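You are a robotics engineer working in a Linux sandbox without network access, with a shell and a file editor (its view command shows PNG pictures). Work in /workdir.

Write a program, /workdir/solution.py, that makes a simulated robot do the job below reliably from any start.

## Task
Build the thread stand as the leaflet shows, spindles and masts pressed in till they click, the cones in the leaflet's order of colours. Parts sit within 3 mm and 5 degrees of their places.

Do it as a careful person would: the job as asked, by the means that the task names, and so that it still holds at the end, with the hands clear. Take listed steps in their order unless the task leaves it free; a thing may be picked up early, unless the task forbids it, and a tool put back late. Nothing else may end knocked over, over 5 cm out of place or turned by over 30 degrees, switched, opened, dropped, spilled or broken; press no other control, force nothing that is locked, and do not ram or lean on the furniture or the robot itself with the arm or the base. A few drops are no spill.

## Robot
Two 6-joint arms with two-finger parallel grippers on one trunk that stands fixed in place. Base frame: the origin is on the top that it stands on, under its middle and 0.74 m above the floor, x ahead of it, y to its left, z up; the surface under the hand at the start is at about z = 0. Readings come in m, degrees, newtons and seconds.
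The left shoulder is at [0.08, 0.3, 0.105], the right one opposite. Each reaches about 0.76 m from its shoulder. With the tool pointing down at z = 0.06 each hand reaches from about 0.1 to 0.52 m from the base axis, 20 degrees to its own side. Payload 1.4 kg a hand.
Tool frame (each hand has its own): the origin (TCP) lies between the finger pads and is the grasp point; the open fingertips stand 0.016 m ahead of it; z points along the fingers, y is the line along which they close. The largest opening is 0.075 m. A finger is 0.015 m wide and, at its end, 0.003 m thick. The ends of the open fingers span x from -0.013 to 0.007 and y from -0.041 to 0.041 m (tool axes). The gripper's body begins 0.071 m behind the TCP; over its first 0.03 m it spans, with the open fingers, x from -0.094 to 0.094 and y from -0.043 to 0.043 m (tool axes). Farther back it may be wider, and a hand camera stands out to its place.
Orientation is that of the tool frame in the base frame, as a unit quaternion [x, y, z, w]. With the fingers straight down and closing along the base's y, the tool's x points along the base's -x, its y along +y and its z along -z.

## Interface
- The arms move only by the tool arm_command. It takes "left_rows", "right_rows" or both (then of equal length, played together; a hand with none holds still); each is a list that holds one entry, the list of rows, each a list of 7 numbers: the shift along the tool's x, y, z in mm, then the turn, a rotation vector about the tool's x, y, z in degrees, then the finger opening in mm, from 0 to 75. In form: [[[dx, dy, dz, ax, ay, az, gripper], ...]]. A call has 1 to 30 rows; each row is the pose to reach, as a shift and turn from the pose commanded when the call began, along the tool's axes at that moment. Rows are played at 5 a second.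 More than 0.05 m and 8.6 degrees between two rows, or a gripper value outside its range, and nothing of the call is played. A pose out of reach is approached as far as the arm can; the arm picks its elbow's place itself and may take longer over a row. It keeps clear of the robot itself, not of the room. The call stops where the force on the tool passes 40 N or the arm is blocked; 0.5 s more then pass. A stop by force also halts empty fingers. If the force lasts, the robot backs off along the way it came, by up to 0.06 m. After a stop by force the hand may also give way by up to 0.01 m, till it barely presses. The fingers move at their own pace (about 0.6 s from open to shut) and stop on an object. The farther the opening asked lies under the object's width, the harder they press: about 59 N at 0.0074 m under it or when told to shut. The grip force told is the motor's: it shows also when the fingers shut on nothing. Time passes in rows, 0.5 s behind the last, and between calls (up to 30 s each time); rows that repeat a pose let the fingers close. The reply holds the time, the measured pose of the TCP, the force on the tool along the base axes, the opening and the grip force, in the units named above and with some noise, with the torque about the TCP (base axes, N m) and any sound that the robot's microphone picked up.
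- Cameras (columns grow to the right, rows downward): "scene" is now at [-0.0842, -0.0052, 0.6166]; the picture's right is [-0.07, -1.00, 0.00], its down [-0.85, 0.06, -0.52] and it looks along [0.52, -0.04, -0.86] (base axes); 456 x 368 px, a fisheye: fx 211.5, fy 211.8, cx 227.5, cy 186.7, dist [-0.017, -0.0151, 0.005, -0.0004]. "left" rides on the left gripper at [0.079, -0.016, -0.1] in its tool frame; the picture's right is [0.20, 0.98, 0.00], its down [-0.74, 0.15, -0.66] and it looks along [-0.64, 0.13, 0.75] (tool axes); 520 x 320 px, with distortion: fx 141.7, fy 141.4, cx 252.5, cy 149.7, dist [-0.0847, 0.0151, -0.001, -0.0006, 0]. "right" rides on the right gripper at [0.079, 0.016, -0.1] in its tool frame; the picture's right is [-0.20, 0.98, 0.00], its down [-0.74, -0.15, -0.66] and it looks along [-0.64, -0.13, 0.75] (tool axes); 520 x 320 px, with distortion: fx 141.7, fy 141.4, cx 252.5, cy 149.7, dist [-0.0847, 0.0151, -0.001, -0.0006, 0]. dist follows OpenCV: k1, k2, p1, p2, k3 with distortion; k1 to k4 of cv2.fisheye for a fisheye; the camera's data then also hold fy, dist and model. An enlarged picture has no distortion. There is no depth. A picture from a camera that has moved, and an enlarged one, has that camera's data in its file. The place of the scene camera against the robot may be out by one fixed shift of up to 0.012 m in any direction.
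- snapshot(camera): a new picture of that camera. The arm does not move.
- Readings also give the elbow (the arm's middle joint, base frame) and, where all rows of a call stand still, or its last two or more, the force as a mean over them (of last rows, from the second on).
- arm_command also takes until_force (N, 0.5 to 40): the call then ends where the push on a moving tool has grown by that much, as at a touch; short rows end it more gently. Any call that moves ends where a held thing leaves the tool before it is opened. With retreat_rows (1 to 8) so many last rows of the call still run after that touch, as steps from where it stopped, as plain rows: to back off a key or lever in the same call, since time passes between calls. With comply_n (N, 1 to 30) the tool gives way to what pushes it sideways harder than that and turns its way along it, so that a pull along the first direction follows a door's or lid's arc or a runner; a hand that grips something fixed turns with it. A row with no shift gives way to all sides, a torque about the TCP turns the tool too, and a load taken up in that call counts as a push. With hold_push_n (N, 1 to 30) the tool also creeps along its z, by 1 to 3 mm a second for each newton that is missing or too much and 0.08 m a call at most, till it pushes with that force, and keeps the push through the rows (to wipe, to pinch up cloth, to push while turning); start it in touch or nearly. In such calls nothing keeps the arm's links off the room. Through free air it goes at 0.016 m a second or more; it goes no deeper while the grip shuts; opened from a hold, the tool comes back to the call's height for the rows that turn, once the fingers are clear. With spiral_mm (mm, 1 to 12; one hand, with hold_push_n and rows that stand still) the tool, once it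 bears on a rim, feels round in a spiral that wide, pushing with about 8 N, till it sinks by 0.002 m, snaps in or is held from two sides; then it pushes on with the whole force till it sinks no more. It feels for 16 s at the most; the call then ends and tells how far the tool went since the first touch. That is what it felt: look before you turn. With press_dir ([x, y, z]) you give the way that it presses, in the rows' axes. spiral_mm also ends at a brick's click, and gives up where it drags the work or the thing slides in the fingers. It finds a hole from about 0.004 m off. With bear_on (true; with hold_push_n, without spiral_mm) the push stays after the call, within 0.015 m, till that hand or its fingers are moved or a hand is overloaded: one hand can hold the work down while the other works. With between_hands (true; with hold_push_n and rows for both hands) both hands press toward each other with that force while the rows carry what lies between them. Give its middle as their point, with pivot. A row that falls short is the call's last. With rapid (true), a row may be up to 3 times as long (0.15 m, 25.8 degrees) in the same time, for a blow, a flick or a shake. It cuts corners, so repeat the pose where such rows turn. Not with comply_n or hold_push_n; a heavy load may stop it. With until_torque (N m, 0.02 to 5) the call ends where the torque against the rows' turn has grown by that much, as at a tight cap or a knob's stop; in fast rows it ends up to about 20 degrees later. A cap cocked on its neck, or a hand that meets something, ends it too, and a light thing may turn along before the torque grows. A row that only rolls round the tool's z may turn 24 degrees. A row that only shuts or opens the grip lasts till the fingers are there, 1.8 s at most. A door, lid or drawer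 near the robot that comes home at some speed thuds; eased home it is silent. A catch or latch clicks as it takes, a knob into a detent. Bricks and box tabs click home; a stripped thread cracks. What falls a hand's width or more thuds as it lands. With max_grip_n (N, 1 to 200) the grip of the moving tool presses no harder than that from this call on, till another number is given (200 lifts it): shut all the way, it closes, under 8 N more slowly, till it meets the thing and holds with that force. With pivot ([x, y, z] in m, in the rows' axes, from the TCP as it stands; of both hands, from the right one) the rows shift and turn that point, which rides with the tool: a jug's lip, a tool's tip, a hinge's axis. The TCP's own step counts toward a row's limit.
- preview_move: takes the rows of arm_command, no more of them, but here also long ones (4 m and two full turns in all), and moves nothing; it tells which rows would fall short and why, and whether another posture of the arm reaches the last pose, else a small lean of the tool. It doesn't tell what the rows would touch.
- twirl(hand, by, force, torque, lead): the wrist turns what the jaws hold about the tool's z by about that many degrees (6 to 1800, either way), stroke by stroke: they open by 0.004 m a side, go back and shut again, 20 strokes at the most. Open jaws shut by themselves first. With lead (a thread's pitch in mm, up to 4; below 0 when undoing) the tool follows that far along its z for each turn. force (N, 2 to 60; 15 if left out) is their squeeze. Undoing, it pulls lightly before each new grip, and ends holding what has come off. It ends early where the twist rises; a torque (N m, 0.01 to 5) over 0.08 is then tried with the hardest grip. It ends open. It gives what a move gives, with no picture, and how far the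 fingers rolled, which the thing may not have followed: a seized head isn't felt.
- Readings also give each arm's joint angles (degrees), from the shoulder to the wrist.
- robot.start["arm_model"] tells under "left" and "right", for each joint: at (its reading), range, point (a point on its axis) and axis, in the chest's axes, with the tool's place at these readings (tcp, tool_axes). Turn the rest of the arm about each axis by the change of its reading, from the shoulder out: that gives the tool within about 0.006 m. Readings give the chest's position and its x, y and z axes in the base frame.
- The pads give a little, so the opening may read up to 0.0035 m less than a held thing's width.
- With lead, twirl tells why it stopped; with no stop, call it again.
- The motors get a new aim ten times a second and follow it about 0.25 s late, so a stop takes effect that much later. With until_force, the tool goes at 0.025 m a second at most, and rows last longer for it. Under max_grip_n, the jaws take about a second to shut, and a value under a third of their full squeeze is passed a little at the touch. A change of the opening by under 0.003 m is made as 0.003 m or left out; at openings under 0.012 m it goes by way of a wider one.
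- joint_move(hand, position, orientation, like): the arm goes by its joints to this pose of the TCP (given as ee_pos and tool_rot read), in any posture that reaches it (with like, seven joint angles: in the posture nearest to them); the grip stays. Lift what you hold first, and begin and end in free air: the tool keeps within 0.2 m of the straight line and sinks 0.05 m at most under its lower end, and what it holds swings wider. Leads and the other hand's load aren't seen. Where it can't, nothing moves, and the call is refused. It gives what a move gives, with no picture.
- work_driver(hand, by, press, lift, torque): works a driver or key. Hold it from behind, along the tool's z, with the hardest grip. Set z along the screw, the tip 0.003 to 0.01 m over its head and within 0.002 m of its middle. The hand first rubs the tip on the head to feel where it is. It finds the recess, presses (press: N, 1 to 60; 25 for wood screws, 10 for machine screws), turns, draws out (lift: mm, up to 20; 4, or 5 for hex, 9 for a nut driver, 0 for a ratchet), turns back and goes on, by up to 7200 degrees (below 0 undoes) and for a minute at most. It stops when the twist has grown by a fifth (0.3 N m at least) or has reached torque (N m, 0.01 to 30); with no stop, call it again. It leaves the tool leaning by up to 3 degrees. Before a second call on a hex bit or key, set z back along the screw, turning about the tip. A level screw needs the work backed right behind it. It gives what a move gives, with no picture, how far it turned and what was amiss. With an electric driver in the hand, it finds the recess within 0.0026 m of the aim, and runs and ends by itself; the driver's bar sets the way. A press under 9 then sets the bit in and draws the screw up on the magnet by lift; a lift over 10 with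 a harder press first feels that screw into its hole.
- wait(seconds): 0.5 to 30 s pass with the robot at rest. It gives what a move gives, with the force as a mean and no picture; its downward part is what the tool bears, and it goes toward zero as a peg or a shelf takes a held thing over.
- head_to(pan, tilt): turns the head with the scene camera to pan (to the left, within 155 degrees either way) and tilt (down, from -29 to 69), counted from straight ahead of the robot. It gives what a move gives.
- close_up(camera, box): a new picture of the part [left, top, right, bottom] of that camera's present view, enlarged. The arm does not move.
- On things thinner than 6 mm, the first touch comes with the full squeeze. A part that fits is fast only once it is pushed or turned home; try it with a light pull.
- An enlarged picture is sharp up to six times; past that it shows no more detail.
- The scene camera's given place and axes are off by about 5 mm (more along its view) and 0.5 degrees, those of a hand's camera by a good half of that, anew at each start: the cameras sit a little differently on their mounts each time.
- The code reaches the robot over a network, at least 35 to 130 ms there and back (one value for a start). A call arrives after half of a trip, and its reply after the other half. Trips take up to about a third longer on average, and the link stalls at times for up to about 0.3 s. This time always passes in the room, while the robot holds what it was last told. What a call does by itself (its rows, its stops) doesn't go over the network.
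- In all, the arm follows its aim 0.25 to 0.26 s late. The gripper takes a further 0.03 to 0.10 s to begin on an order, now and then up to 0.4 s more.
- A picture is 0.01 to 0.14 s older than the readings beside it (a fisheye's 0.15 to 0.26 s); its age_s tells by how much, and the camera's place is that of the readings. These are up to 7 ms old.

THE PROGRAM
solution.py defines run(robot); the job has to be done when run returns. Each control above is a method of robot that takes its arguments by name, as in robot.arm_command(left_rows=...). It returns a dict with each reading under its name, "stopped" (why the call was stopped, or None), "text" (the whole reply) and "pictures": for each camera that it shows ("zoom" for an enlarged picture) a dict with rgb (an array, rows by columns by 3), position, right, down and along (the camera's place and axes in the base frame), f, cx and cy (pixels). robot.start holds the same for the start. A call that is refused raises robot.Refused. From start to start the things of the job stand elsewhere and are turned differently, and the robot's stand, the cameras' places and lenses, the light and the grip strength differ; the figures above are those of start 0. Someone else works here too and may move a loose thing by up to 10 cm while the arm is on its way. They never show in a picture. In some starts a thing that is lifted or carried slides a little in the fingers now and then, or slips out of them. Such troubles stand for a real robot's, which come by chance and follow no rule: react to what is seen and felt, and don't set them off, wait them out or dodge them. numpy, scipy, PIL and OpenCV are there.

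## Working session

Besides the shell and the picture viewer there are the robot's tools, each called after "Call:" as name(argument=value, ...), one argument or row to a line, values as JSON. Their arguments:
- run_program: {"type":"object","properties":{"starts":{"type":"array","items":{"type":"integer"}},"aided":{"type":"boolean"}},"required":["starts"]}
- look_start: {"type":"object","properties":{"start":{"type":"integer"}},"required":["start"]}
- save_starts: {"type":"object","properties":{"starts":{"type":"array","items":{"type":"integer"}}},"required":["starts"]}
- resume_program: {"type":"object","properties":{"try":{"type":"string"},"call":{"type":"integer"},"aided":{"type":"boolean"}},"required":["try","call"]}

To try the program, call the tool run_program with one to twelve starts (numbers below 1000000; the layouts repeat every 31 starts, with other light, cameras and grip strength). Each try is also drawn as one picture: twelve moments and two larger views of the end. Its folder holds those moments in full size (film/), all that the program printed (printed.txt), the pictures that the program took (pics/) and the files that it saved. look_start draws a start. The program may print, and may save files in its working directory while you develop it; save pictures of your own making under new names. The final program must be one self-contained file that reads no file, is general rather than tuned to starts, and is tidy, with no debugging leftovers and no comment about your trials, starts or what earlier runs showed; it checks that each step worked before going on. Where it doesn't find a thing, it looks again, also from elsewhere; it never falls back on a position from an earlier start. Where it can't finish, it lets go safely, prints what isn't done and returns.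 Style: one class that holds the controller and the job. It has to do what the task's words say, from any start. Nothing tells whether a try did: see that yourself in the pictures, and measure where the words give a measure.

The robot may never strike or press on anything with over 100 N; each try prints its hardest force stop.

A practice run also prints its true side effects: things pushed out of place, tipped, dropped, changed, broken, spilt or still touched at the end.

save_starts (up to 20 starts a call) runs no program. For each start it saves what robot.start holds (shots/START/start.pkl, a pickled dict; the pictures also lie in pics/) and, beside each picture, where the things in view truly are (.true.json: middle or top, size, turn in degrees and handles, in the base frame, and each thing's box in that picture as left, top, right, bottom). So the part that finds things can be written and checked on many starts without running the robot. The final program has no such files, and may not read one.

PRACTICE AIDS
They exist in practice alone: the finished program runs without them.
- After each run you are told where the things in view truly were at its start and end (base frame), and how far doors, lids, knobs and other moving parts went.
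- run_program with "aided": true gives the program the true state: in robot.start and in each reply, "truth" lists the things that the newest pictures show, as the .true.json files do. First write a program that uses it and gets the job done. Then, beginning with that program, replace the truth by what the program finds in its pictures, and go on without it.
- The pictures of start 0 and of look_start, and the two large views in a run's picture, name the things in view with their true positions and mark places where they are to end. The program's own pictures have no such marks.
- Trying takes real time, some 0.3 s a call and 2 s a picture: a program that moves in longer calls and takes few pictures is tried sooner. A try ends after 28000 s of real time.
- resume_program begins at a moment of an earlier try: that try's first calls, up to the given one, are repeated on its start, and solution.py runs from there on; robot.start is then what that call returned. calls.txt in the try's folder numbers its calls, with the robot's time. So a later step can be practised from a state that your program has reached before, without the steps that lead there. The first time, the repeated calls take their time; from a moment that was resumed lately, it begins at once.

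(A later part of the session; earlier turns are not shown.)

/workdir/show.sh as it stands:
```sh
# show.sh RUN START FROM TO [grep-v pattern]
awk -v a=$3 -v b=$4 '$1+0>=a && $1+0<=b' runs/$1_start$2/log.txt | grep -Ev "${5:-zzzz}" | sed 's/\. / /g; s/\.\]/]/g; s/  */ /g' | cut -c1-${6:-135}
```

Call:
run_program(
  starts=[217,229,279,280,281,282,283,285,287,288,289,290],
)

```text
start 217: the program ran to its end; ended at 1143 s after 987 calls; force stops 0; side effects: none; picture: runs/030_start217/film.png
truly, at the start (base frame, m): stand base middle [0.362, -0.108, 0.018], turned -90.0 degrees; cone holder middle [0.479, 0.061, 0.031], turned 14.0 degrees; machine cone middle [0.205, 0.073, 0.054], turned 69.0 degrees; cone holder middle [0.483, -0.034, 0.031], turned 0.0 degrees; machine cone middle [0.354, 0.225, 0.054], turned 32.0 degrees; cone holder middle [0.177, -0.208, 0.028], turned -135.0 degrees; machine cone middle [0.208, 0.205, 0.054], turned 154.0 degrees; cone holder middle [0.496, -0.106, 0.031], turned 115.0 degrees; machine cone middle [0.338, 0.127, 0.054], turned 150.0 degrees; cone holder middle [0.468, -0.217, 0.031], turned -156.0 degrees; machine cone middle [0.461, 0.208, 0.054], turned 71.0 degrees; guide bar middle [0.285, -0.067, 0.017], turned -90.0 degrees; spindle middle [0.248, -0.358, 0.071], turned 0.0 degrees; spindle middle [0.29, -0.358, 0.071], turned 0.0 degrees; spindle middle [0.332, -0.358, 0.071], turned 0.0 degrees; mast middle [0.463, -0.356, 0.104], turned 1.0 degrees
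truly, at the end (base frame, m): stand base middle [0.362, -0.108, 0.018], turned -90.0 degrees; cone holder middle [0.371, 0.009, 0.055], turned -5.0 degrees; machine cone middle [0.37, 0.01, 0.082], turned 59.0 degrees; cone holder middle [0.371, -0.107, 0.055], turned 18.0 degrees; machine cone middle [0.371, -0.051, 0.082], turned 1.0 degrees; cone holder middle [0.372, -0.223, 0.055], turned -98.0 degrees; machine cone middle [0.371, -0.107, 0.082], turned 135.0 degrees; cone holder middle [0.371, -0.05, 0.055], turned 152.0 degrees; machine cone middle [0.372, -0.166, 0.082], turned 160.0 degrees; cone holder middle [0.372, -0.165, 0.055], turned -120.0 degrees; machine cone middle [0.372, -0.224, 0.082], turned 71.0 degrees; guide bar middle [0.371, -0.107, 0.17], turned 90.0 degrees; mast middle [0.371, 0.048, 0.098], turned 41.0 degrees; mast middle [0.372, -0.262, 0.098], turned 52.0 degrees; pink banded cone middle [0.065, 0.605, 0.048], turned 0.0 degrees; orange banded cone middle [0.065, 0.527, 0.048], turned 70.0 degrees
the stand is built

start 229: the program ran to its end; ended at 991 s after 846 calls; force stops 0; side effects: none; picture: runs/030_start229/film.png
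truly, at the start (base frame, m): stand base middle [0.358, -0.15, 0.018], turned -90.0 degrees; cone holder middle [0.485, 0.034, 0.031], turned 145.0 degrees; machine cone middle [0.263, 0.173, 0.054], turned 127.0 degrees; cone holder middle [0.48, -0.077, 0.031], turned 0.0 degrees; machine cone middle [0.35, 0.198, 0.054], turned -129.0 degrees; cone holder middle [0.467, -0.153, 0.031], turned -14.0 degrees; machine cone middle [0.255, 0.085, 0.054], turned 100.0 degrees; cone holder middle [0.578, -0.406, 0.031], turned 87.0 degrees; machine cone middle [0.413, 0.12, 0.054], turned -82.0 degrees; cone holder middle [0.464, -0.317, 0.031], turned -112.0 degrees; machine cone middle [0.492, 0.16, 0.054], turned -163.0 degrees; guide bar middle [0.185, -0.099, 0.011], turned 96.0 degrees; spindle middle [0.244, -0.4, 0.071], turned 0.0 degrees; spindle middle [0.286, -0.4, 0.071], turned 0.0 degrees; mast middle [0.454, -0.4, 0.104], turned 0.0 degrees; mast middle [0.496, -0.4, 0.104], turned 0.0 degrees
truly, at the end (base frame, m): stand base middle [0.358, -0.15, 0.018], turned -90.0 degrees; cone holder middle [0.368, -0.034, 0.055], turned 97.0 degrees; machine cone middle [0.368, -0.034, 0.082], turned 128.0 degrees; cone holder middle [0.368, -0.208, 0.055], turned 9.0 degrees; machine cone middle [0.369, -0.094, 0.082], turned 171.0 degrees; cone holder middle [0.368, -0.093, 0.055], turned 9.0 degrees; machine cone middle [0.367, -0.15, 0.082], turned 100.0 degrees; cone holder middle [0.367, -0.266, 0.055], turned 88.0 degrees; machine cone middle [0.367, -0.209, 0.082], turned -72.0 degrees; cone holder middle [0.367, -0.15, 0.055], turned -33.0 degrees; machine cone middle [0.368, -0.266, 0.082], turned -163.0 degrees; guide bar middle [0.367, -0.15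, 0.17], turned 90.0 degrees; mast middle [0.368, 0.005, 0.098], turned 40.0 degrees; mast middle [0.367, -0.305, 0.098], turned 41.0 degrees; pink banded cone middle [0.065, 0.555, 0.048], turned 0.0 degrees; knurled nut middle [0.255, -0.7, 0.085], turned -90.0 degrees
the stand is built

start 279: the program ran to its end; ended at 1020 s after 851 calls; force stops 0; side effects: none; picture: runs/030_start279/film.png
truly, at the start (base frame, m): stand base middle [0.362, -0.108, 0.018], turned -90.0 degrees; cone holder middle [0.479, 0.06, 0.031], turned 14.0 degrees; machine cone middle [0.205, 0.073, 0.054], turned 69.0 degrees; cone holder middle [0.483, -0.034, 0.031], turned 0.0 degrees; machine cone middle [0.354, 0.225, 0.054], turned 32.0 degrees; cone holder middle [0.177, -0.208, 0.028], turned -135.0 degrees; machine cone middle [0.208, 0.205, 0.054], turned 154.0 degrees; cone holder middle [0.496, -0.106, 0.031], turned 115.0 degrees; machine cone middle [0.338, 0.127, 0.054], turned 150.0 degrees; cone holder middle [0.468, -0.217, 0.031], turned -156.0 degrees; machine cone middle [0.461, 0.208, 0.054], turned 71.0 degrees; guide bar middle [0.285, -0.067, 0.017], turned -90.0 degrees; spindle middle [0.248, -0.355, 0.07], turned 0.0 degrees; spindle middle [0.29, -0.355, 0.07], turned 0.0 degrees; spindle middle [0.332, -0.355, 0.07], turned 0.0 degrees; mast middle [0.452, -0.364, 0.104], turned 1.0 degrees
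truly, at the end (base frame, m): stand base middle [0.362, -0.108, 0.018], turned -90.0 degrees; cone holder middle [0.371, 0.009, 0.055], turned -35.0 degrees; machine cone middle [0.371, 0.01, 0.082], turned 60.0 degrees; cone holder middle [0.372, -0.05, 0.055], turned 10.0 degrees; machine cone middle [0.371, -0.05, 0.082], turned -17.0 degrees; cone holder middle [0.371, -0.224, 0.055], turned -111.0 degrees; machine cone middle [0.37, -0.107, 0.082], turned 136.0 degrees; cone holder middle [0.371, -0.107, 0.055], turned 146.0 degrees; machine cone middle [0.372, -0.166, 0.082], turned 161.0 degrees; cone holder middle [0.371, -0.165, 0.055], turned -120.0 degrees; machine cone middle [0.371, -0.223, 0.082], turned 73.0 degrees; guide bar middle [0.372, -0.107, 0.17], turned 90.0 degrees; mast middle [0.371, 0.048, 0.098], turned 51.0 degrees; mast middle [0.372, -0.262, 0.098], turned 42.0 degrees; pink banded cone middle [0.065, 0.605, 0.048], turned 0.0 degrees; orange banded cone middle [0.065, 0.527, 0.048], turned 70.0 degrees
the stand is built

start 280: the program ran to its end; ended at 1083 s after 845 calls; force stops 0; side effects: none; picture: runs/030_start280/film.png
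truly, at the start (base frame, m): stand base middle [0.359, -0.103, 0.018], turned -90.0 degrees; cone holder middle [0.178, -0.055, 0.029], turned -167.0 degrees; machine cone middle [0.461, -0.018, 0.054], turned -134.0 degrees; cone holder middle [0.522, 0.152, 0.031], turned 133.0 degrees; machine cone middle [0.463, 0.229, 0.054], turned 151.0 degrees; cone holder middle [0.48, -0.103, 0.031], turned 0.0 degrees; machine cone middle [0.121, 0.082, 0.019], turned -100.0 degrees; cone holder middle [0.53, -0.423, 0.031], turned 108.0 degrees; machine cone middle [0.233, 0.231, 0.054], turned -10.0 degrees; cone holder middle [0.365, -0.429, 0.031], turned -158.0 degrees; machine cone middle [0.38, 0.176, 0.054], turned 114.0 degrees; guide bar middle [0.245, -0.103, 0.024], turned -90.0 degrees; spindle middle [0.244, -0.353, 0.071], turned 0.0 degrees; spindle middle [0.286, -0.353, 0.071], turned 0.0 degrees; spindle middle [0.328, -0.353, 0.071], turned 0.0 degrees; spindle middle [0.37, -0.353, 0.071], turned 0.0 degrees
truly, at the end (base frame, m): stand base middle [0.359, -0.103, 0.018], turned -90.0 degrees; cone holder middle [0.369, -0.161, 0.055], turned -157.0 degrees; machine cone middle [0.369, 0.015, 0.082], turned -164.0 degrees; cone holder middle [0.369, 0.014, 0.055], turned 41.0 degrees; machine cone middle [0.369, -0.045, 0.082], turned 91.0 degrees; cone holder middle [0.369, -0.045, 0.055], turned 29.0 degrees; machine cone middle [0.367, -0.104, 0.082], turned 132.0 degrees; cone holder middle [0.367, -0.22, 0.055], turned 178.0 degrees; machine cone middle [0.369, -0.162, 0.082], turned -30.0 degrees; cone holder middle [0.368, -0.103, 0.055], turned -58.0 degrees; machine cone middle [0.367, -0.22, 0.082], turned 103.0 degrees; guide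 bar middle [0.368, -0.104, 0.17], turned -90.0 degrees; mast middle [0.368, 0.052, 0.098], turned 50.0 degrees; mast middle [0.368, -0.258, 0.098], turned 50.0 degrees; pink banded cone middle [0.065, 0.605, 0.048], turned 0.0 degrees; orange banded cone middle [0.065, 0.527, 0.048], turned 70.0 degrees
the stand is built

start 281: the program ran to its end; ended at 970 s after 806 calls; force stops 0; side effects: none; picture: runs/030_start281/film.png
truly, at the start (base frame, m): stand base middle [0.35, -0.106, 0.018], turned -90.0 degrees; cone holder middle [0.468, 0.103, 0.031], turned -18.0 degrees; machine cone middle [0.477, 0.202, 0.054], turned -5.0 degrees; cone holder middle [0.474, 0.038, 0.031], turned -167.0 degrees; machine cone middle [0.235, 0.21, 0.054], turned -122.0 degrees; cone holder middle [0.471, -0.105, 0.031], turned 0.0 degrees; machine cone middle [0.197, 0.133, 0.054], turned -8.0 degrees; cone holder middle [0.47, -0.032, 0.031], turned 174.0 degrees; machine cone middle [0.314, 0.124, 0.054], turned -95.0 degrees; cone holder middle [0.414, -0.446, 0.031], turned -75.0 degrees; machine cone middle [0.381, 0.189, 0.054], turned 112.0 degrees; guide bar middle [0.203, -0.078, 0.017], turned 112.0 degrees; spindle middle [0.236, -0.357, 0.071], turned 0.0 degrees; spindle middle [0.278, -0.357, 0.071], turned 0.0 degrees; spindle middle [0.32, -0.356, 0.071], turned 0.0 degrees; spindle middle [0.362, -0.356, 0.071], turned 0.0 degrees
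truly, at the end (base frame, m): stand base middle [0.35, -0.106, 0.018], turned -90.0 degrees; cone holder middle [0.359, 0.01, 0.055], turned -76.0 degrees; machine cone middle [0.359, 0.01, 0.082], turned -54.0 degrees; cone holder middle [0.359, -0.048, 0.055], turned 133.0 degrees; machine cone middle [0.359, -0.049, 0.082], turned -131.0 degrees; cone holder middle [0.359, -0.106, 0.055], turned 30.0 degrees; machine cone middle [0.359, -0.107, 0.082], turned -7.0 degrees; cone holder middle [0.359, -0.223, 0.055], turned 135.0 degrees; machine cone middle [0.361, -0.165, 0.082], turned -84.0 degrees; cone holder middle [0.36, -0.165, 0.055], turned 25.0 degrees; machine cone middle [0.359, -0.223, 0.082], turned 102.0 degrees; guide bar middle [0.359, -0.106, 0.17], turned 90.0 degrees; mast middle [0.359, 0.049, 0.098], turned 52.0 degrees; mast middle [0.36, -0.261, 0.098], turned 62.0 degrees; pink banded cone middle [0.065, 0.605, 0.048], turned 0.0 degrees; orange banded cone middle [0.065, 0.527, 0.048], turned 70.0 degrees
the stand is built

start 282: the program ran to its end; ended at 1189 s after 985 calls; force stops 0; side effects: none; picture: runs/030_start282/film.png
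truly, at the start (base frame, m): stand base middle [0.358, -0.1, 0.018], turned -90.0 degrees; cone holder middle [0.483, 0.105, 0.031], turned 113.0 degrees; machine cone middle [0.314, 0.125, 0.054], turned -115.0 degrees; cone holder middle [0.174, 0.003, 0.029], turned -173.0 degrees; machine cone middle [0.269, 0.212, 0.054], turned -101.0 degrees; cone holder middle [0.47, -0.137, 0.031], turned -33.0 degrees; machine cone middle [0.118, 0.137, 0.019], turned -89.0 degrees; cone holder middle [0.478, -0.271, 0.031], turned 148.0 degrees; machine cone middle [0.476, 0.233, 0.054], turned 152.0 degrees; cone holder middle [0.452, -0.436, 0.031], turned -176.0 degrees; machine cone middle [0.341, 0.194, 0.054], turned -165.0 degrees; guide bar middle [0.262, -0.101, 0.024], turned -86.0 degrees; spindle middle [0.244, -0.35, 0.071], turned 0.0 degrees; spindle middle [0.286, -0.35, 0.071], turned 0.0 degrees; spindle middle [0.328, -0.35, 0.071], turned 0.0 degrees; spindle middle [0.37, -0.35, 0.071], turned 0.0 degrees
truly, at the end (base frame, m): stand base middle [0.358, -0.1, 0.018], turned -90.0 degrees; cone holder middle [0.367, 0.016, 0.055], turned 64.0 degrees; machine cone middle [0.367, 0.017, 0.082], turned -154.0 degrees; cone holder middle [0.368, -0.215, 0.055], turned 166.0 degrees; machine cone middle [0.367, -0.041, 0.082], turned -179.0 degrees; cone holder middle [0.367, -0.099, 0.055], turned -13.0 degrees; machine cone middle [0.366, -0.099, 0.082], turned 18.0 degrees; cone holder middle [0.367, -0.042, 0.055], turned -130.0 degrees; machine cone middle [0.366, -0.158, 0.082], turned 93.0 degrees; cone holder middle [0.367, -0.158, 0.055], turned -108.0 degrees; machine cone middle [0.368, -0.216, 0.082], turned -175.0 degrees; guide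 bar middle [0.367, -0.1, 0.17], turned -90.0 degrees; mast middle [0.368, 0.055, 0.098], turned 49.0 degrees; mast middle [0.368, -0.255, 0.098], turned 57.0 degrees; pink banded cone middle [0.065, 0.605, 0.048], turned 0.0 degrees; orange banded cone middle [0.065, 0.527, 0.048], turned 70.0 degrees
the stand is built

start 283: the program ran to its end; ended at 1162 s after 925 calls; force stops 0; side effects: none; picture: runs/030_start283/film.png
truly, at the start (base frame, m): stand base middle [0.358, -0.1, 0.018], turned -90.0 degrees; cone holder middle [0.458, 0.062, 0.031], turned 177.0 degrees; machine cone middle [0.476, 0.233, 0.054], turned 156.0 degrees; cone holder middle [0.48, -0.027, 0.031], turned 0.0 degrees; machine cone middle [0.295, 0.212, 0.054], turned 50.0 degrees; cone holder middle [0.459, -0.239, 0.031], turned 42.0 degrees; machine cone middle [0.114, 0.092, 0.019], turned 92.0 degrees; cone holder middle [0.457, -0.115, 0.031], turned 150.0 degrees; machine cone middle [0.218, 0.208, 0.054], turned -173.0 degrees; machine cone middle [0.385, 0.247, 0.054], turned -37.0 degrees; guide bar middle [0.177, -0.17, 0.006], turned 90.0 degrees; spindle middle [0.244, -0.35, 0.071], turned 0.0 degrees; spindle middle [0.286, -0.35, 0.071], turned 0.0 degrees; spindle middle [0.328, -0.35, 0.071], turned 0.0 degrees; spindle middle [0.37, -0.35, 0.071], turned 0.0 degrees; mast middle [0.453, -0.344, 0.104], turned 0.0 degrees
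truly, at the end (base frame, m): stand base middle [0.359, -0.1, 0.018], turned -90.0 degrees; cone holder middle [0.368, 0.017, 0.055], turned 124.0 degrees; machine cone middle [0.369, 0.017, 0.082], turned 96.0 degrees; cone holder middle [0.368, -0.158, 0.055], turned 14.0 degrees; machine cone middle [0.368, -0.041, 0.082], turned -19.0 degrees; cone holder middle [0.368, -0.042, 0.055], turned 102.0 degrees; machine cone middle [0.369, -0.099, 0.082], turned 76.0 degrees; cone holder middle [0.368, -0.099, 0.055], turned 146.0 degrees; machine cone middle [0.368, -0.158, 0.082], turned 166.0 degrees; cone holder middle [0.367, -0.216, 0.055], turned 26.0 degrees; machine cone middle [0.367, -0.216, 0.082], turned -47.0 degrees; guide bar middle [0.367, -0.1, 0.17], turned 90.0 degrees; mast middle [0.368, 0.055, 0.098], turned 45.0 degrees; mast middle [0.368, -0.255, 0.098], turned 50.0 degrees; pink banded cone middle [0.065, 0.605, 0.048], turned 0.0 degrees; orange banded cone middle [0.065, 0.527, 0.048], turned 70.0 degrees
the stand is built

start 285: the program ran to its end; ended at 1156 s after 861 calls; force stops 0; side effects: none; picture: runs/030_start285/film.png
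truly, at the start (base frame, m): stand base middle [0.358, -0.1, 0.018], turned -90.0 degrees; cone holder middle [0.483, 0.213, 0.031], turned -133.0 degrees; machine cone middle [0.494, 0.088, 0.054], turned -1.0 degrees; cone holder middle [0.461, -0.037, 0.031], turned 141.0 degrees; machine cone middle [0.255, 0.33, 0.019], turned 2.0 degrees; cone holder middle [0.467, -0.175, 0.031], turned 47.0 degrees; machine cone middle [0.295, 0.159, 0.054], turned 76.0 degrees; cone holder middle [0.574, -0.41, 0.031], turned 121.0 degrees; machine cone middle [0.113, 0.088, 0.019], turned 101.0 degrees; cone holder middle [0.479, -0.271, 0.031], turned 85.0 degrees; machine cone middle [0.41, 0.149, 0.054], turned 11.0 degrees; guide bar middle [0.185, -0.121, 0.012], turned -76.0 degrees; spindle middle [0.244, -0.35, 0.071], turned 0.0 degrees; spindle middle [0.286, -0.35, 0.071], turned 0.0 degrees; spindle middle [0.328, -0.35, 0.071], turned 0.0 degrees; spindle middle [0.37, -0.35, 0.071], turned 0.0 degrees
truly, at the end (base frame, m): stand base middle [0.358, -0.1, 0.018], turned -90.0 degrees; cone holder middle [0.367, -0.216, 0.055], turned 168.0 degrees; machine cone middle [0.367, 0.017, 0.082], turned -39.0 degrees; cone holder middle [0.368, -0.042, 0.055], turned 120.0 degrees; machine cone middle [0.368, -0.041, 0.082], turned 144.0 degrees; cone holder middle [0.368, 0.016, 0.055], turned 75.0 degrees; machine cone middle [0.367, -0.1, 0.082], turned 77.0 degrees; cone holder middle [0.368, -0.159, 0.055], turned -177.0 degrees; machine cone middle [0.369, -0.16, 0.082], turned 96.0 degrees; cone holder middle [0.367, -0.1, 0.055], turned 165.0 degrees; machine cone middle [0.367, -0.217, 0.082], turned 1.0 degrees; guide bar middle [0.367, -0.101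, 0.17], turned -90.0 degrees; mast middle [0.368, 0.054, 0.098], turned 49.0 degrees; mast middle [0.368, -0.256, 0.099], turned 50.0 degrees; pink banded cone middle [0.065, 0.605, 0.048], turned 0.0 degrees; orange banded cone middle [0.065, 0.527, 0.048], turned 70.0 degrees
the stand is built

start 287: the program ran to its end; ended at 1076 s after 848 calls; force stops 0; side effects: none; picture: runs/030_start287/film.png
truly, at the start (base frame, m): stand base middle [0.345, -0.103, 0.018], turned -89.0 degrees; cone holder middle [0.485, -0.164, 0.031], turned -10.0 degrees; machine cone middle [0.42, 0.14, 0.054], turned 129.0 degrees; cone holder middle [0.455, -0.07, 0.031], turned -33.0 degrees; machine cone middle [0.311, 0.325, 0.019], turned 170.0 degrees; cone holder middle [0.439, 0.23, 0.031], turned 23.0 degrees; machine cone middle [0.237, 0.13, 0.054], turned 101.0 degrees; cone holder middle [0.17, -0.242, 0.029], turned -27.0 degrees; machine cone middle [0.324, 0.15, 0.054], turned -16.0 degrees; cone holder middle [0.476, -0.268, 0.031], turned 151.0 degrees; machine cone middle [0.193, 0.218, 0.054], turned 76.0 degrees; guide bar middle [0.231, -0.105, 0.024], turned -89.0 degrees; spindle middle [0.235, -0.355, 0.071], turned 1.0 degrees; spindle middle [0.277, -0.355, 0.071], turned 1.0 degrees; spindle middle [0.319, -0.354, 0.071], turned 1.0 degrees; spindle middle [0.361, -0.353, 0.071], turned 1.0 degrees
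truly, at the end (base frame, m): stand base middle [0.345, -0.103, 0.018], turned -89.0 degrees; cone holder middle [0.355, -0.16, 0.055], turned 69.0 degrees; machine cone middle [0.351, 0.014, 0.082], turned 80.0 degrees; cone holder middle [0.354, -0.103, 0.055], turned -23.0 degrees; machine cone middle [0.352, -0.045, 0.082], turned 72.0 degrees; cone holder middle [0.356, -0.219, 0.055], turned -50.0 degrees; machine cone middle [0.354, -0.103, 0.082], turned 92.0 degrees; cone holder middle [0.352, 0.014, 0.055], turned 77.0 degrees; machine cone middle [0.356, -0.161, 0.082], turned -13.0 degrees; cone holder middle [0.353, -0.045, 0.055], turned -137.0 degrees; machine cone middle [0.357, -0.219, 0.082], turned 68.0 degrees; guide bar middle [0.353, -0.103, 0.17], turned -89.0 degrees; mast middle [0.351, 0.052, 0.098], turned 53.0 degrees; mast middle [0.357, -0.258, 0.098], turned 51.0 degrees; pink banded cone middle [0.065, 0.605, 0.048], turned 0.0 degrees; orange banded cone middle [0.065, 0.527, 0.048], turned 70.0 degrees
the stand is built

start 288: the program ran to its end; ended at 1492 s after 1054 calls; force stops 0; side effects: winder leaflet was pushed out of place; picture: runs/030_start288/film.png
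truly, at the start (base frame, m): stand base middle [0.351, -0.117, 0.018], turned -88.0 degrees; cone holder middle [0.447, 0.029, 0.031], turned 148.0 degrees; machine cone middle [0.432, 0.215, 0.054], turned 32.0 degrees; cone holder middle [0.47, -0.04, 0.031], turned 2.0 degrees; machine cone middle [0.181, 0.083, 0.054], turned 135.0 degrees; cone holder middle [0.473, -0.113, 0.031], turned 2.0 degrees; machine cone middle [0.445, 0.127, 0.054], turned -82.0 degrees; cone holder middle [0.476, -0.186, 0.031], turned 2.0 degrees; machine cone middle [0.21, 0.299, 0.019], turned -179.0 degrees; cone holder middle [0.587, -0.407, 0.031], turned -110.0 degrees; machine cone middle [0.356, 0.195, 0.054], turned -158.0 degrees; guide bar middle [0.248, -0.148, 0.024], turned -92.0 degrees; spindle middle [0.246, -0.372, 0.071], turned 2.0 degrees; spindle middle [0.288, -0.37, 0.071], turned 2.0 degrees; spindle middle [0.33, -0.368, 0.071], turned 2.0 degrees; spindle middle [0.372, -0.367, 0.071], turned 2.0 degrees
truly, at the end (base frame, m): stand base middle [0.351, -0.117, 0.018], turned -88.0 degrees; cone holder middle [0.357, -0.002, 0.055], turned 100.0 degrees; machine cone middle [0.357, -0.001, 0.082], turned -26.0 degrees; cone holder middle [0.359, -0.059, 0.055], turned -25.0 degrees; machine cone middle [0.36, -0.06, 0.082], turned 137.0 degrees; cone holder middle [0.361, -0.118, 0.055], turned 14.0 degrees; machine cone middle [0.361, -0.118, 0.082], turned -58.0 degrees; cone holder middle [0.363, -0.175, 0.055], turned 24.0 degrees; machine cone middle [0.363, -0.175, 0.082], turned 63.0 degrees; cone holder middle [0.366, -0.233, 0.055], turned -109.0 degrees; machine cone middle [0.366, -0.232, 0.082], turned -175.0 degrees; guide bar middle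 [0.361, -0.117, 0.17], turned -88.0 degrees; mast middle [0.355, 0.038, 0.098], turned 52.0 degrees; mast middle [0.367, -0.272, 0.098], turned 52.0 degrees; pink banded cone middle [0.065, 0.605, 0.048], turned 0.0 degrees; orange banded cone middle [0.065, 0.527, 0.048], turned 70.0 degrees
the stand is built

start 289: the program ran to its end; ended at 1082 s after 884 calls; force stops 0; side effects: none; picture: runs/030_start289/film.png
truly, at the start (base frame, m): stand base middle [0.358, -0.1, 0.018], turned -90.0 degrees; cone holder middle [0.48, 0.046, 0.031], turned 0.0 degrees; machine cone middle [0.128, 0.161, 0.019], turned 90.0 degrees; cone holder middle [0.47, -0.216, 0.031], turned 34.0 degrees; machine cone middle [0.423, 0.222, 0.054], turned -117.0 degrees; cone holder middle [0.478, -0.066, 0.031], turned -17.0 degrees; machine cone middle [0.226, 0.132, 0.054], turned 166.0 degrees; cone holder middle [0.445, -0.416, 0.031], turned 179.0 degrees; machine cone middle [0.335, 0.135, 0.054], turned 150.0 degrees; cone holder middle [0.57, -0.373, 0.031], turned 95.0 degrees; machine cone middle [0.501, 0.166, 0.054], turned -113.0 degrees; guide bar middle [0.245, -0.1, 0.024], turned -90.0 degrees; spindle middle [0.244, -0.35, 0.071], turned 0.0 degrees; spindle middle [0.286, -0.35, 0.071], turned 0.0 degrees; spindle middle [0.328, -0.35, 0.071], turned 0.0 degrees; spindle middle [0.37, -0.35, 0.071], turned 0.0 degrees
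truly, at the end (base frame, m): stand base middle [0.358, -0.1, 0.018], turned -90.0 degrees; cone holder middle [0.367, 0.016, 0.055], turned -55.0 degrees; machine cone middle [0.367, 0.016, 0.082], turned -161.0 degrees; cone holder middle [0.368, -0.042, 0.055], turned 84.0 degrees; machine cone middle [0.368, -0.042, 0.082], turned -176.0 degrees; cone holder middle [0.367, -0.1, 0.055], turned 12.0 degrees; machine cone middle [0.367, -0.101, 0.082], turned 171.0 degrees; cone holder middle [0.368, -0.158, 0.055], turned -97.0 degrees; machine cone middle [0.368, -0.158, 0.082], turned 151.0 degrees; cone holder middle [0.367, -0.216, 0.055], turned 111.0 degrees; machine cone middle [0.366, -0.216, 0.082], turned -94.0 degrees; guide bar middle [0.368, -0.101, 0.17], turned -90.0 degrees; mast middle [0.368, 0.054, 0.098], turned 49.0 degrees; mast middle [0.368, -0.256, 0.098], turned 64.0 degrees; pink banded cone middle [0.065, 0.605, 0.048], turned 0.0 degrees; orange banded cone middle [0.065, 0.527, 0.048], turned 70.0 degrees
the stand is built

start 290: the program ran to its end; ended at 971 s after 809 calls; force stops 0; side effects: none; picture: runs/030_start290/film.png
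truly, at the start (base frame, m): stand base middle [0.339, 0.1, 0.018], turned -87.0 degrees; cone holder middle [0.454, 0.251, 0.031], turned 3.0 degrees; machine cone middle [0.385, 0.337, 0.054], turned 3.0 degrees; cone holder middle [0.464, 0.192, 0.031], turned -167.0 degrees; machine cone middle [0.319, 0.334, 0.054], turned -73.0 degrees; cone holder middle [0.442, 0.046, 0.031], turned 82.0 degrees; machine cone middle [0.195, 0.359, 0.054], turned -109.0 degrees; cone holder middle [0.446, -0.026, 0.031], turned 130.0 degrees; machine cone middle [0.46, 0.393, 0.054], turned 57.0 degrees; cone holder middle [0.551, -0.217, 0.031], turned -101.0 degrees; machine cone middle [0.34, 0.442, 0.054], turned 172.0 degrees; guide bar middle [0.161, 0.088, 0.017], turned -118.0 degrees; spindle middle [0.32, -0.151, 0.071], turned 3.0 degrees; spindle middle [0.362, -0.15, 0.071], turned 3.0 degrees; spindle middle [0.404, -0.148, 0.071], turned 3.0 degrees; mast middle [0.446, -0.146, 0.104], turned 3.0 degrees
truly, at the end (base frame, m): stand base middle [0.339, 0.1, 0.018], turned -87.0 degrees; cone holder middle [0.343, 0.216, 0.055], turned -64.0 degrees; machine cone middle [0.341, 0.217, 0.082], turned -54.0 degrees; cone holder middle [0.345, 0.158, 0.055], turned 157.0 degrees; machine cone middle [0.345, 0.16, 0.082], turned -140.0 degrees; cone holder middle [0.348, 0.101, 0.055], turned 65.0 degrees; machine cone middle [0.347, 0.101, 0.082], turned 124.0 degrees; cone holder middle [0.351, 0.043, 0.055], turned -174.0 degrees; machine cone middle [0.351, 0.044, 0.082], turned -20.0 degrees; cone holder middle [0.354, -0.015, 0.055], turned -39.0 degrees; machine cone middle [0.353, -0.015, 0.082], turned 65.0 degrees; guide bar middle [0.348, 0.101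, 0.17], turned -87.0 degrees; mast middle [0.341, 0.255, 0.098], turned -7.0 degrees; mast middle [0.355, -0.055, 0.099], turned 73.0 degrees; orange banded cone middle [0.065, 0.727, 0.048], turned 70.0 degrees; pink banded cone middle [0.065, 0.805, 0.048], turned 0.0 degrees
the stand is built
```

```bash
cd /workdir && for s in 217 229 279 280 281 282 283 285 287 288 289 290; do echo "== $s"; grep PRINT runs/030_start$s/log.txt | cut -c1-150; done; grep -E "===|TEXT|found" runs/030_start288/log.txt | grep -v "snap" | cut -c1-230; sed -n 1,26p src/55_find.py
```

```text
== 217
 685 PRINT trying again: a cone is not where it was
 986 PRINT the stand is built
== 229
 845 PRINT the stand is built
== 279
 850 PRINT the stand is built
== 280
 844 PRINT the stand is built
== 281
 331 PRINT trying again: a holder is not where it was
 805 PRINT the stand is built
== 282
 898 PRINT trying again: the right arm stopped: out of reach
 984 PRINT the stand is built
== 283
 924 PRINT the stand is built
== 285
 860 PRINT the stand is built
== 287
 381 PRINT trying again: a holder is not where it was
 847 PRINT the stand is built
== 288
 442 PRINT trying again: a holder is not where it was
 468 PRINT trying again: a holder is not where it was
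 523 PRINT trying again: a holder is not where it was
 593 PRINT looking again: there is no way to take a holder
 617 PRINT trying again: something is in the way to the holder
 799 PRINT trying again: the right arm stopped: stopped in row 7 (right hand): the held thing left the tool; the commanded pose is now the measured on
1053 PRINT the stand is built
== 289
 883 PRINT the stand is built
== 290
 425 PRINT trying again: a holder is not where it was
 808 PRINT the stand is built
  15 found bar navy [ 250.9 -143.3 15.5] lean 0 match 0.72 seen 0.95 
  24 found holder black [446. 34.4 30.4] lean 0 match 0.57 seen 1.00 
  24 found holder black [469.6 -35. 30.9] lean 4 match 0.56 seen 1.00 
  24 found holder black [ 472.5 -108.1 31. ] lean 4 match 0.54 seen 1.00 
  24 found holder black [ 475.6 -181.3 30.8] lean 4 match 0.50 seen 1.00 
  25 found cone red [429.3 220.2 54.3] lean 1 match 0.53 seen 1.00 
  26 found cone yellow [178.1 87.8 54. ] lean 0 match 0.68 seen 1.00 
  27 found cone blue [442.7 132.6 53.3] lean 1 match 0.71 seen 1.00 
  28 found cone white [207. 303.7 19.5] lean 96 match 0.59 seen 1.00 
  29 found cone green [353.7 200.3 53.4] lean 1 match 0.66 seen 1.00 
  30 found rack wood [ 369.4 -361.8 21. ] lean 0 match 0.67 seen 1.00 
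  64 found holder black [ 589.1 -400.4 31.1] lean 5 match 0.54 seen 1.00 
  68 ===  spindle steel -> spindle 1 0s cost 1.9 right [ 245. -368. 70.] lean 1 grip 20/82 | take 0.8 p[ 245. -368. 102.] hd -58 tilt 19 open 30 | put 0.4 p[354. 4. 96.] hd 72 tilt 20
 122 ===  spindle steel -> spindle 2 0s cost 1.2 right [ 287. -366. 71.] lean 2 grip 20/82 | take 0.1 p[ 288. -366. 102.] hd 6 tilt 19 open 30 | put 0.3 p[357. -54. 96.] hd 72 tilt 20
 163 ===  spindle steel -> spindle 3 0s cost 0.9 right [ 329. -364. 71.] lean 2 grip 15/82 | take 0.1 p[ 330. -365. 102.] hd 7 tilt 14 open 30 | put 0.3 p[ 359. -112. 96.] hd 62 tilt 15
 201 ===  spindle steel -> spindle 4 0s cost 1.0 right [ 370. -362. 70.] lean 1 grip 15/82 | take 0.1 p[ 371. -362. 102.] hd 5 tilt 14 open 30 | put 0.3 p[ 361. -170. 96.] hd 52 tilt 15
 242 ===  spindle steel -> spindle 5 0s cost 2.9 right [ 413. -361. 71.] lean 2 grip 45/66 | take 0.1 p[ 413. -361. 86.] hd 4 tilt 44 open 30 | put 0.9 p[ 364. -228. 80.] hd 42 tilt 45
 281 ===  holder black -> holder 1 1s cost 3.6 left [446. 34. 30.] lean 0 grip 20/33 | take 0.0 p[441. 37. 38.] hd -30 tilt 20 open 49 | put 3.3 p[353. 9. 63.] hd -78 tilt 20
 322 ===  holder black -> holder 2 1s cost 3.9 left [470. -35. 31.] lean 4 grip 25/32 | take 0.0 p[465. -30. 38.] hd -45 tilt 28 open 49 | put 3.3 p[355. -48. 62.] hd -78 tilt 25
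 362 ===  holder black -> holder 3 1s cost 4.5 right [ 472. -108. 31.] lean 4 grip 20/41 | take 0.4 p[ 469. -113. 47.] hd 51 tilt 22 open 47 | put 3.3 p[ 357. -117. 71.] hd 72 tilt 20
 396 ===  holder black -> holder 4 1s cost 4.5 right [ 476. -181. 31.] lean 4 grip 20/41 | take 0.3 p[ 471. -185. 46.] hd 42 tilt 22 open 47 | put 3.4 p[ 360. -175. 71.] hd 72 tilt 20
 438 ===  holder black -> holder 5 1s cost 5.3 right [ 589. -404. 30.] lean 6 grip 25/40 | take 0.9 p[ 582. -405. 45.] hd 12 tilt 29 open 38 | put 3.4 p[ 358. -230. 70.] hd 22 tilt 25
 462 found holder black [ 669.4 -342.8 31.1] lean 5 match 0.61 seen 0.74 
 464 ===  holder black -> holder 5 16s cost 20.3 right [ 669. -343. 31.] lean 5 grip 50/45 | take 14.6 p[ 663. -340. 52.] hd -22 tilt 46 open 45 | put 2.7 p[ 356. -233. 75.] hd 32 tilt 50
 504 found holder black [ 341.7 -186.7 47.2] lean 105 match 0.39 seen 0.35 
 506 ===  holder black -> a free place 19s cost 34.6 right [ 342. -187. 47.] lean 105 grip 140/15 | take 14.5 p[ 342. -195. 54.] hd 94 tilt 36 open 49 | put 16.3 p[269. 136. 28.] hd 92 tilt 35
 610 found holder black [ 670.9 -343.1 30.1] lean 3 match 0.51 seen 0.73 
 612 ===  holder black -> holder 5 18s cost 20.3 right [ 671. -343. 30.] lean 3 grip 50/45 | take 14.6 p[ 663. -341. 50.] hd -11 tilt 47 open 45 | put 2.7 p[ 356. -233. 75.] hd 32 tilt 50
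 624 ===  holder black -> holder 5 18s cost 18.7 right [ 674. -346. 28.] lean 5 grip 55/36 | take 12.0 p[ 666. -351. 39.] hd 33 tilt 51 open 38 | put 4.0 p[ 356. -233. 66.] hd 32 tilt 55
 657 ===  cone red -> cone 1 3s cost 1.4 left [429. 220. 54.] lean 1 grip 25/75 | take 0.0 p[425. 221. 82.] hd -9 tilt 25 open 59 | put 0.3 p[353. 8. 110.] hd -68 tilt 25
 690 ===  cone yellow -> cone 2 3s cost 1.5 right [178. 88. 54.] lean 0 grip 25/75 | take 0.0 p[176. 83. 82.] hd 70 tilt 25 open 59 | put 0.4 p[354. -58. 110.] hd 62 tilt 25
 723 ===  cone blue -> cone 3 3s cost 2.6 right [443. 133. 53.] lean 1 grip 40/64 | take 0.0 p[438. 129. 70.] hd 40 tilt 41 open 61 | put 0.8 p[ 355. -117. 99.] hd 52 tilt 40
 755 ===  cone green -> cone 5 3s cost 2.6 right [354. 200. 53.] lean 1 grip 40/64 | take 0.0 p[350. 195. 70.] hd 60 tilt 41 open 61 | put 0.8 p[ 359. -232. 99.] hd 42 tilt 40
 786 ===  cone white -> a free place 54s cost 20.6 right [207. 304. 20.] lean 96 grip 140/15 | take 0.8 p[208. 272. 26.] hd 99 tilt 45 open 67 | put 13.6 p[286. 143. 30.] hd 47 tilt 45
 799    TEXT ['stopped in row 7 (right hand): the held thing left the tool; the commanded pose is now the measured one'] w 0.0614 0.0173
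 807 found cone white [259.5 232. 24.7] lean 95 match 0.65 seen 1.00 
 808 ===  cone white -> a free place 21s cost 9.2 left [260. 232. 25.] lean 95 grip 65/61 | take 0.9 p[265. 245. 31.] hd -111 tilt 30 open 61 | put 5.6 p[301. 169. 67.] hd -20 tilt 65
 839 found cone white [310.3 166. 53.5] lean 1 match 0.60 seen 1.00 
 840 ===  cone white -> cone 4 0s cost 2.2 right [310. 166. 54.] lean 1 grip 30/75 | take 0.0 p[307. 162. 81.] hd 59 tilt 30 open 59 | put 0.7 p[ 359. -175. 110.] hd 62 tilt 30
 875 ===  mast steel -> mast 1 0s cost 2.6 right [ 454. -359. 104.] lean 1 grip 25/115 | take 0.1 p[ 454. -359. 135.] hd 3 tilt 25 open 35 | put 2.0 p[353. 43. 129.] hd 52 tilt 25
 921 ===  mast steel -> mast 2 0s cost 2.2 right [ 496. -357. 104.] lean 0 grip 30/135 | take 0.0 p[ 496. -357. 155.] hd -7 tilt 30 open 35 | put 0.7 p[ 365. -267. 149.] hd 42 tilt 30
 959 ===  bar navy -> a free place 9s cost 14.1 left [ 251. -143. 15.] lean 0 grip 20/15 | take 4.2 p[ 250. -169. 25.] hd -92 tilt 20 open 46 | put 8.0 p[ 238. -142. 33.] hd -88 tilt 20
 986 ===  bar navy -> the guide bar 1s cost 4.9 left [ 237. -117. 24.] lean 0 grip 35/10 | take 0.3 p[235. -56. 28.] hd -88 tilt 35 open 46 | put 1.0 p[357. -51. 174.] hd -88 tilt 35


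# ---------------------------------------------------------------- finding things

# The workplace, in the frame of the base as it is found: the mat, the leaflet behind it, and the room that
# the neighbours' work takes beside it.
MAT = Block((-0.17, 0.385), (-0.35, 0.365), (-BASE_Z, MAT_Z - BASE_Z))
OWN_AREA = Block((-0.34, 0.385), (-0.385, 0.57), (-BASE_Z, -BASE_Z))
TILES = grid([-0.22, -0.03, 0.16], [-0.28, -0.09, 0.1, 0.29, 0.47], -0.018).reshape(-1, 3)
LEAFLET = Block((-0.003, 0), (-0.216, 0.216), (0, 0.305))
LEAFLET_PLACE = pose([0.173, 0, MAT_Z - BASE_Z], turn([0, 1, 0], 33))
NEIGHBOURS = [(pose([0.06, -0.396, -BASE_Z], turn([0, 1, 0], 33)), Block((0, 0.1), (-0.5, 0), (0, 0.31))),
              (np.eye(4), Block((-0.22, 0.3), (-0.9, -0.4), (-BASE_Z, 0.04))),
              (np.eye(4), Block((-0.4, 0), (0.61, 1.1), (-BASE_Z, 0.1))),
              (np.eye(4), Block((0, 0.4), (0.61, 1.1), (-BASE_Z, 0.26)))]
BAR_REST = [Block((-0.146, -0.098), (y - 0.008, y + 0.008), (MAT_Z - BASE_Z, -0.012)) for y in (-0.1, 0.1)] + [
    Block((-0.129, -0.115), (-0.1, 0.1), (MAT_Z - BASE_Z, -0.02))]
BASE_HOLES = [Block((-0.005, 0.005), (y - 0.005, y + 0.005), (0, 0)) for _, y, _ in (*SPINDLE_HOLES, *MAST_HOLES)]
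BASE_RIM = [Block(x, y, (-0.006, 0)) for x, y in [
    *(((x - 0.002, x + 0.002), (-BASE_HALF, BASE_HALF)) for x in (-0.066, BASE_BACK)),
    *(((-0.066, BASE_BACK), (y - 0.002, y + 0.002)) for y in (-BASE_HALF, BASE_HALF))]]
BAR_ON_REST = pose([-0.122, 0, -0.012])
RACK_SOCKETS = [('spindle' if k < 2 else 'mast', np.array([0.042 * k, 0, 0.014])) for k in range(-3, 4)]
LEAFLET_CONES = np.array([[[0, y - 0.0142 * k, z - 0.0021 * k] for k in range(5)]
                          for y, z in ((-0.125, 0.212), (-0.0225, 0.074))])
RODS = ('spindle', 'mast')
```

View /workdir/runs/030_start288/film.png

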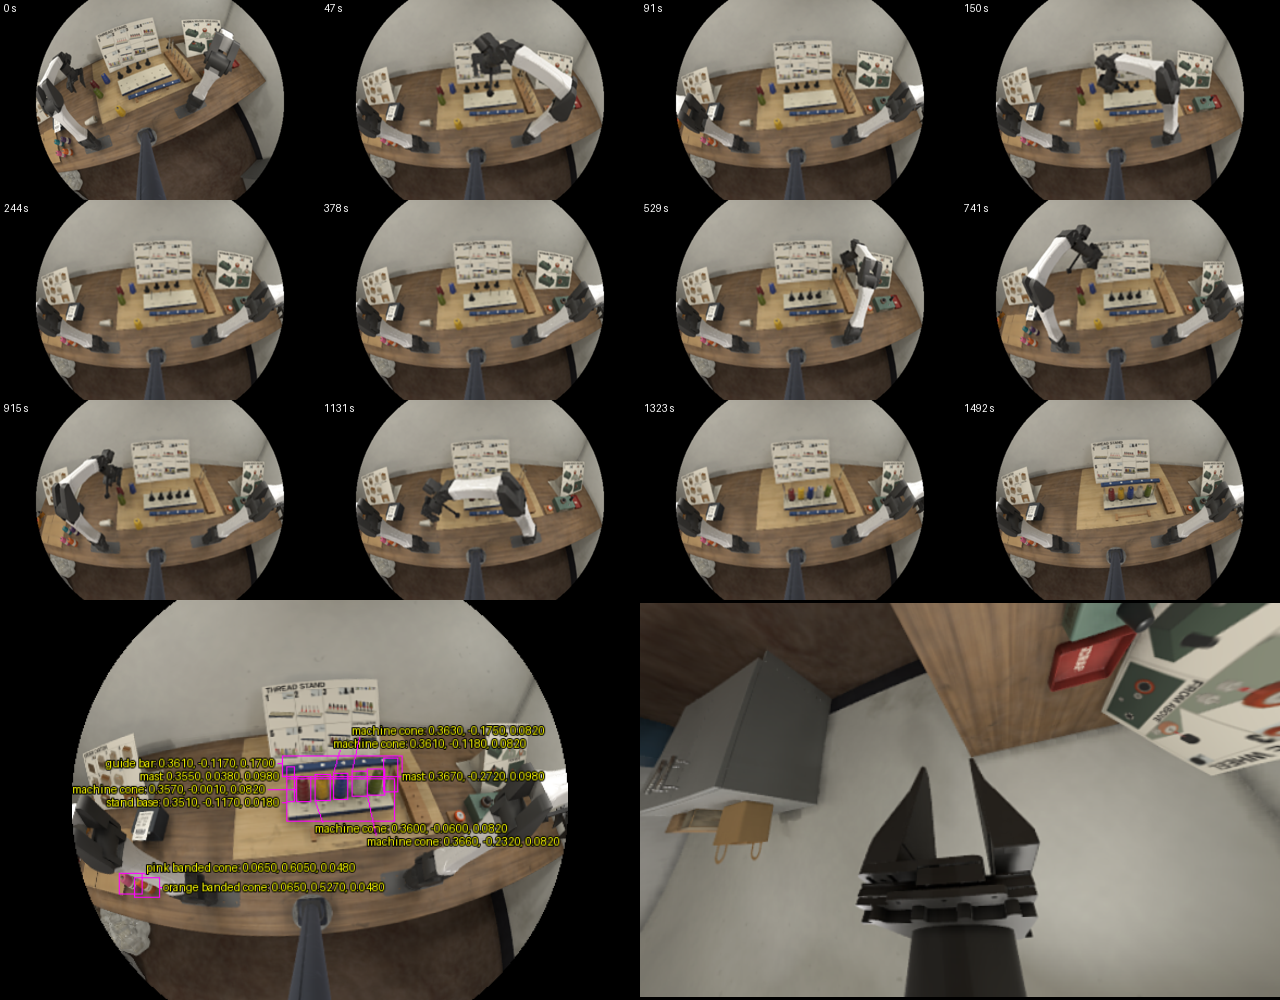

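```bash
cd /workdir && sh show.sh 030 288 436 530 'insp|m -?0.00' 170; sed -n '438p;464p;470p;480p;500p;525p' runs/030_start288/calls.txt
```

```text
 437 fit holder d [-0.1 0 -0.1] [0.1 0.2 0 ] m 0.45 s 0.65 dr [0 0 0] nv 1 c [ 588.9 -403.9 29.8] lean 5.6 
 438 === holder black -> holder 5 1s cost 5.3 right [ 589 -404 30] lean 6 grip 25/40 | take 0.9 p[ 582 -405 45] hd 12 tilt 29 open 38 | put 3.4 p[ 358 -230 70] hd 22 tilt
 440 travel right p[ 546 -413 110] hd 12 tilt 29 err [ 0.9 -2.8 2 ] 0.1s
 440 reg False [0 0 0] 0
 442 PRINT trying again: a holder is not where it was
 444 travel right p[ 8 -667 289] hd -98 tilt 33 err [ 1.8 0.7 -4.4] 0.1s
 453 hover right ([0.06, -0.28, 0.21], 0, 25)
 454 travel right p[ 426 -388 248] hd -1 tilt 30 err [ 2.1 -1.7 -6.5] 0.0s
 454 reg False [0 0 0] 0
 458 hover right ([0.09, -0.15, 0.21], 70, 25)
 459 travel right p[ 447 -255 250] hd 44 tilt 37 err [ 1.2 -0.1 -0.8] 0.0s
 460 reg True [ 0.2 -0.3 0.5] 0
 462 found holder black [ 669.4 -342.8 31.1] lean 5 match 0.61 seen 0.74 
 464 travel right p[ 8 -667 289] hd -98 tilt 33 err [2.7 3.3 4.8] 0.0s
 464 === holder black -> holder 5 16s cost 20.3 right [ 669 -343 31] lean 5 grip 50/45 | take 14.6 p[ 663 -340 52] hd -22 tilt 46 open 45 | put 2.7 p[ 356 -233 75] hd 32 
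 466 travel right p[ 613 -320 104] hd -22 tilt 46 err [ 1.5 -15.4 15.1] 0.7s
 466 reg False [0 0 0] 0
 468 fit holder d [-0.5 -0.9 -0.1] [ 0.6 -3.6 -0 ] m 0.32 s 0.58 dr [ 0.9 1.6 -0.2] nv 2 c [ 667.3 -343.9 31.1] lean 1.2 
 468 fit holder d [-0.4 -0.7 -0.1] [ 0.6 -3.7 -0.6] m 0.32 s 0.57 dr [ 0.8 1.4 -0.1] nv 2 c [ 667.4 -343.7 31.1] lean 1.1 
 468 fit holder d [ 0.1 0.1 -0.2] [ 0 -0.2 0.1] m 0.31 s 0.58 dr [ 1 1.4 -0.1] nv 2 c [ 667.3 -343.7 30.9] lean 0.9 
 468 PRINT trying again: a holder is not where it was
 470 travel right p[ 8 -667 289] hd -98 tilt 33 err [ 2.1 0.7 -5.2] 0.6s
 479 hover right ([0.06, -0.28, 0.21], 0, 25)
 480 travel right p[ 426 -388 248] hd -2 tilt 30 err [ 2 -2.6 -3.4] 0.0s
 480 reg False [0 0 0] 0
 484 hover right ([0.09, -0.15, 0.21], 70, 25)
 485 travel right p[ 447 -255 250] hd 44 tilt 37 err [ 0.6 0 -0.9] 0.0s
 486 reg True [ 0.1 -0.5 0.5] 0
 490 hover right ([-0.12, -0.3, 0.21], -10, 25)
 491 travel right p[ 244 -425 248] hd -13 tilt 30 err [ 1 2.4 -0.2] 0.0s
 492 reg True [-0 -0.6 -1.1] 0
 496 hover right ([-0.2, -0.1, 0.21], 80, 25)
 497 travel right p[ 154 -216 250] hd 58 tilt 50 err [-1 1.3 1.9] 0.0s
 498 reg True [-2.2 -0.7 0.7] 0
 504 found holder black [ 341.7 -186.7 47.2] lean 105 match 0.39 seen 0.35 
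 506 travel right p[ 8 -667 289] hd -98 tilt 33 err [ 4.4 -0.4 -0.9] 0.1s
 506 === holder black -> a free place 19s cost 34.6 right [ 342 -187 47] lean 105 grip 140/15 | take 14.5 p[ 342 -195 54] hd 94 tilt 36 open 49 | put 16.3 p[269 136 28] h
 506 hover right (array([-0.1, -0.1, 0.2]), np.float64(-4.16585132209541), 25)
 508 travel right p[ 276 -203 238] hd 1 tilt 30 err [ 1.4 -1.4 0.3] 0.1s
 509 reg True [ 0.5 0.2 -0.2] 0
 509 hover right (array([ 0 , -0.1, 0.2]), np.float64(24.630032195191895), 35)
 510 travel right p[ 352 -151 282] hd 25 tilt 40 err [ 1.8 1.5 -0.9] 0.0s
 511 reg True [ 0.2 -0 0.4] 0
 511 hover right (array([0 , 0 , 0.2]), np.float64(11.195378841951658), 40)
 512 travel right p[346 -67 242] hd 14 tilt 44 err [ 0.5 0.1 -1.9] 0.0s
 513 reg True [-0.4 -0.1 -0.2] 0
 513 hover right (array([ 0.1, -0.1, 0.2]), np.float64(34.30628102921355), 25)
 514 travel right p[ 407 -202 239] hd 32 tilt 30 err [ 1.2 1.9 -0.4] 0.0s
 515 reg True [-0.1 -0.2 -1 ] 0
 515 hover right (array([ 0 , -0.3, 0.2]), np.float64(45.212557913447945), 15)
 516 travel right p[ 364 -415 259] hd 6 tilt 34 err [ 2.3 -1.1 -0.1] 0.0s
 517 reg True [-1.1 0.7 0.4] 0
 518 travel right p[ 8 -667 289] hd -98 tilt 33 err [2.2 2.2 0.1] 0.0s
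 520 travel right p[ 342 -195 124] hd 94 tilt 36 err [ 1.2 -1.6 -0.7] 0.1s
 521 reg True [-0.2 0.3 -0.3] 0
 523 fit holder d [ 7.8 -7.2 -1.1] [-0.6 -0.1 5 ] m 0.08 s 0.80 dr [ 0.5 -0.6 -0.4] nv 2 c [ 347.4 -193.9 45.9] lean 105.4 
 523 fit holder d [10.5 1.8 -0.8] [-9.6 1.1 7.1] m 0.11 s 0.83 dr [ 0.8 -0.1 0.2] nv 2 c [ 349.1 -186.2 42.5] lean 114.5 
 523 fit holder d [ 0.7 0.2 -0.6] [ 0.2 -0.5 0.9] m 0.12 s 0.83 dr [0.6 0.1 0.3] nv 2 c [ 349.6 -186 41.9] lean 114.4 
 523 fit holder d [-0.1 0 -0.2] [ 0.1 -0.9 -0.4] m 0.28 s 0.91 dr [1.6 0.1 1.1] nv 2 c [ 351 -189.2 65.9] lean 106.5 
 523 fit holder d [ 2.6 -0.5 -1.7] [ 4.1 -2.3 3.7] m 0.10 s 0.56 dr [ 0.1 0.2 -0.1] nv 2 c [ 364.5 -164.3 49.3] lean 75.4 
 523 PRINT trying again: a holder is not where it was
 525 travel right p[ 8 -667 289] hd -98 tilt 33 err [1.9 4.1 4.6] 0.1s
438 521.7 s close_up
464 560.0 s arm_command
470 596.8 s arm_command
480 603.9 s arm_command
500 621.3 s close_up
525 696.4 s arm_command
```

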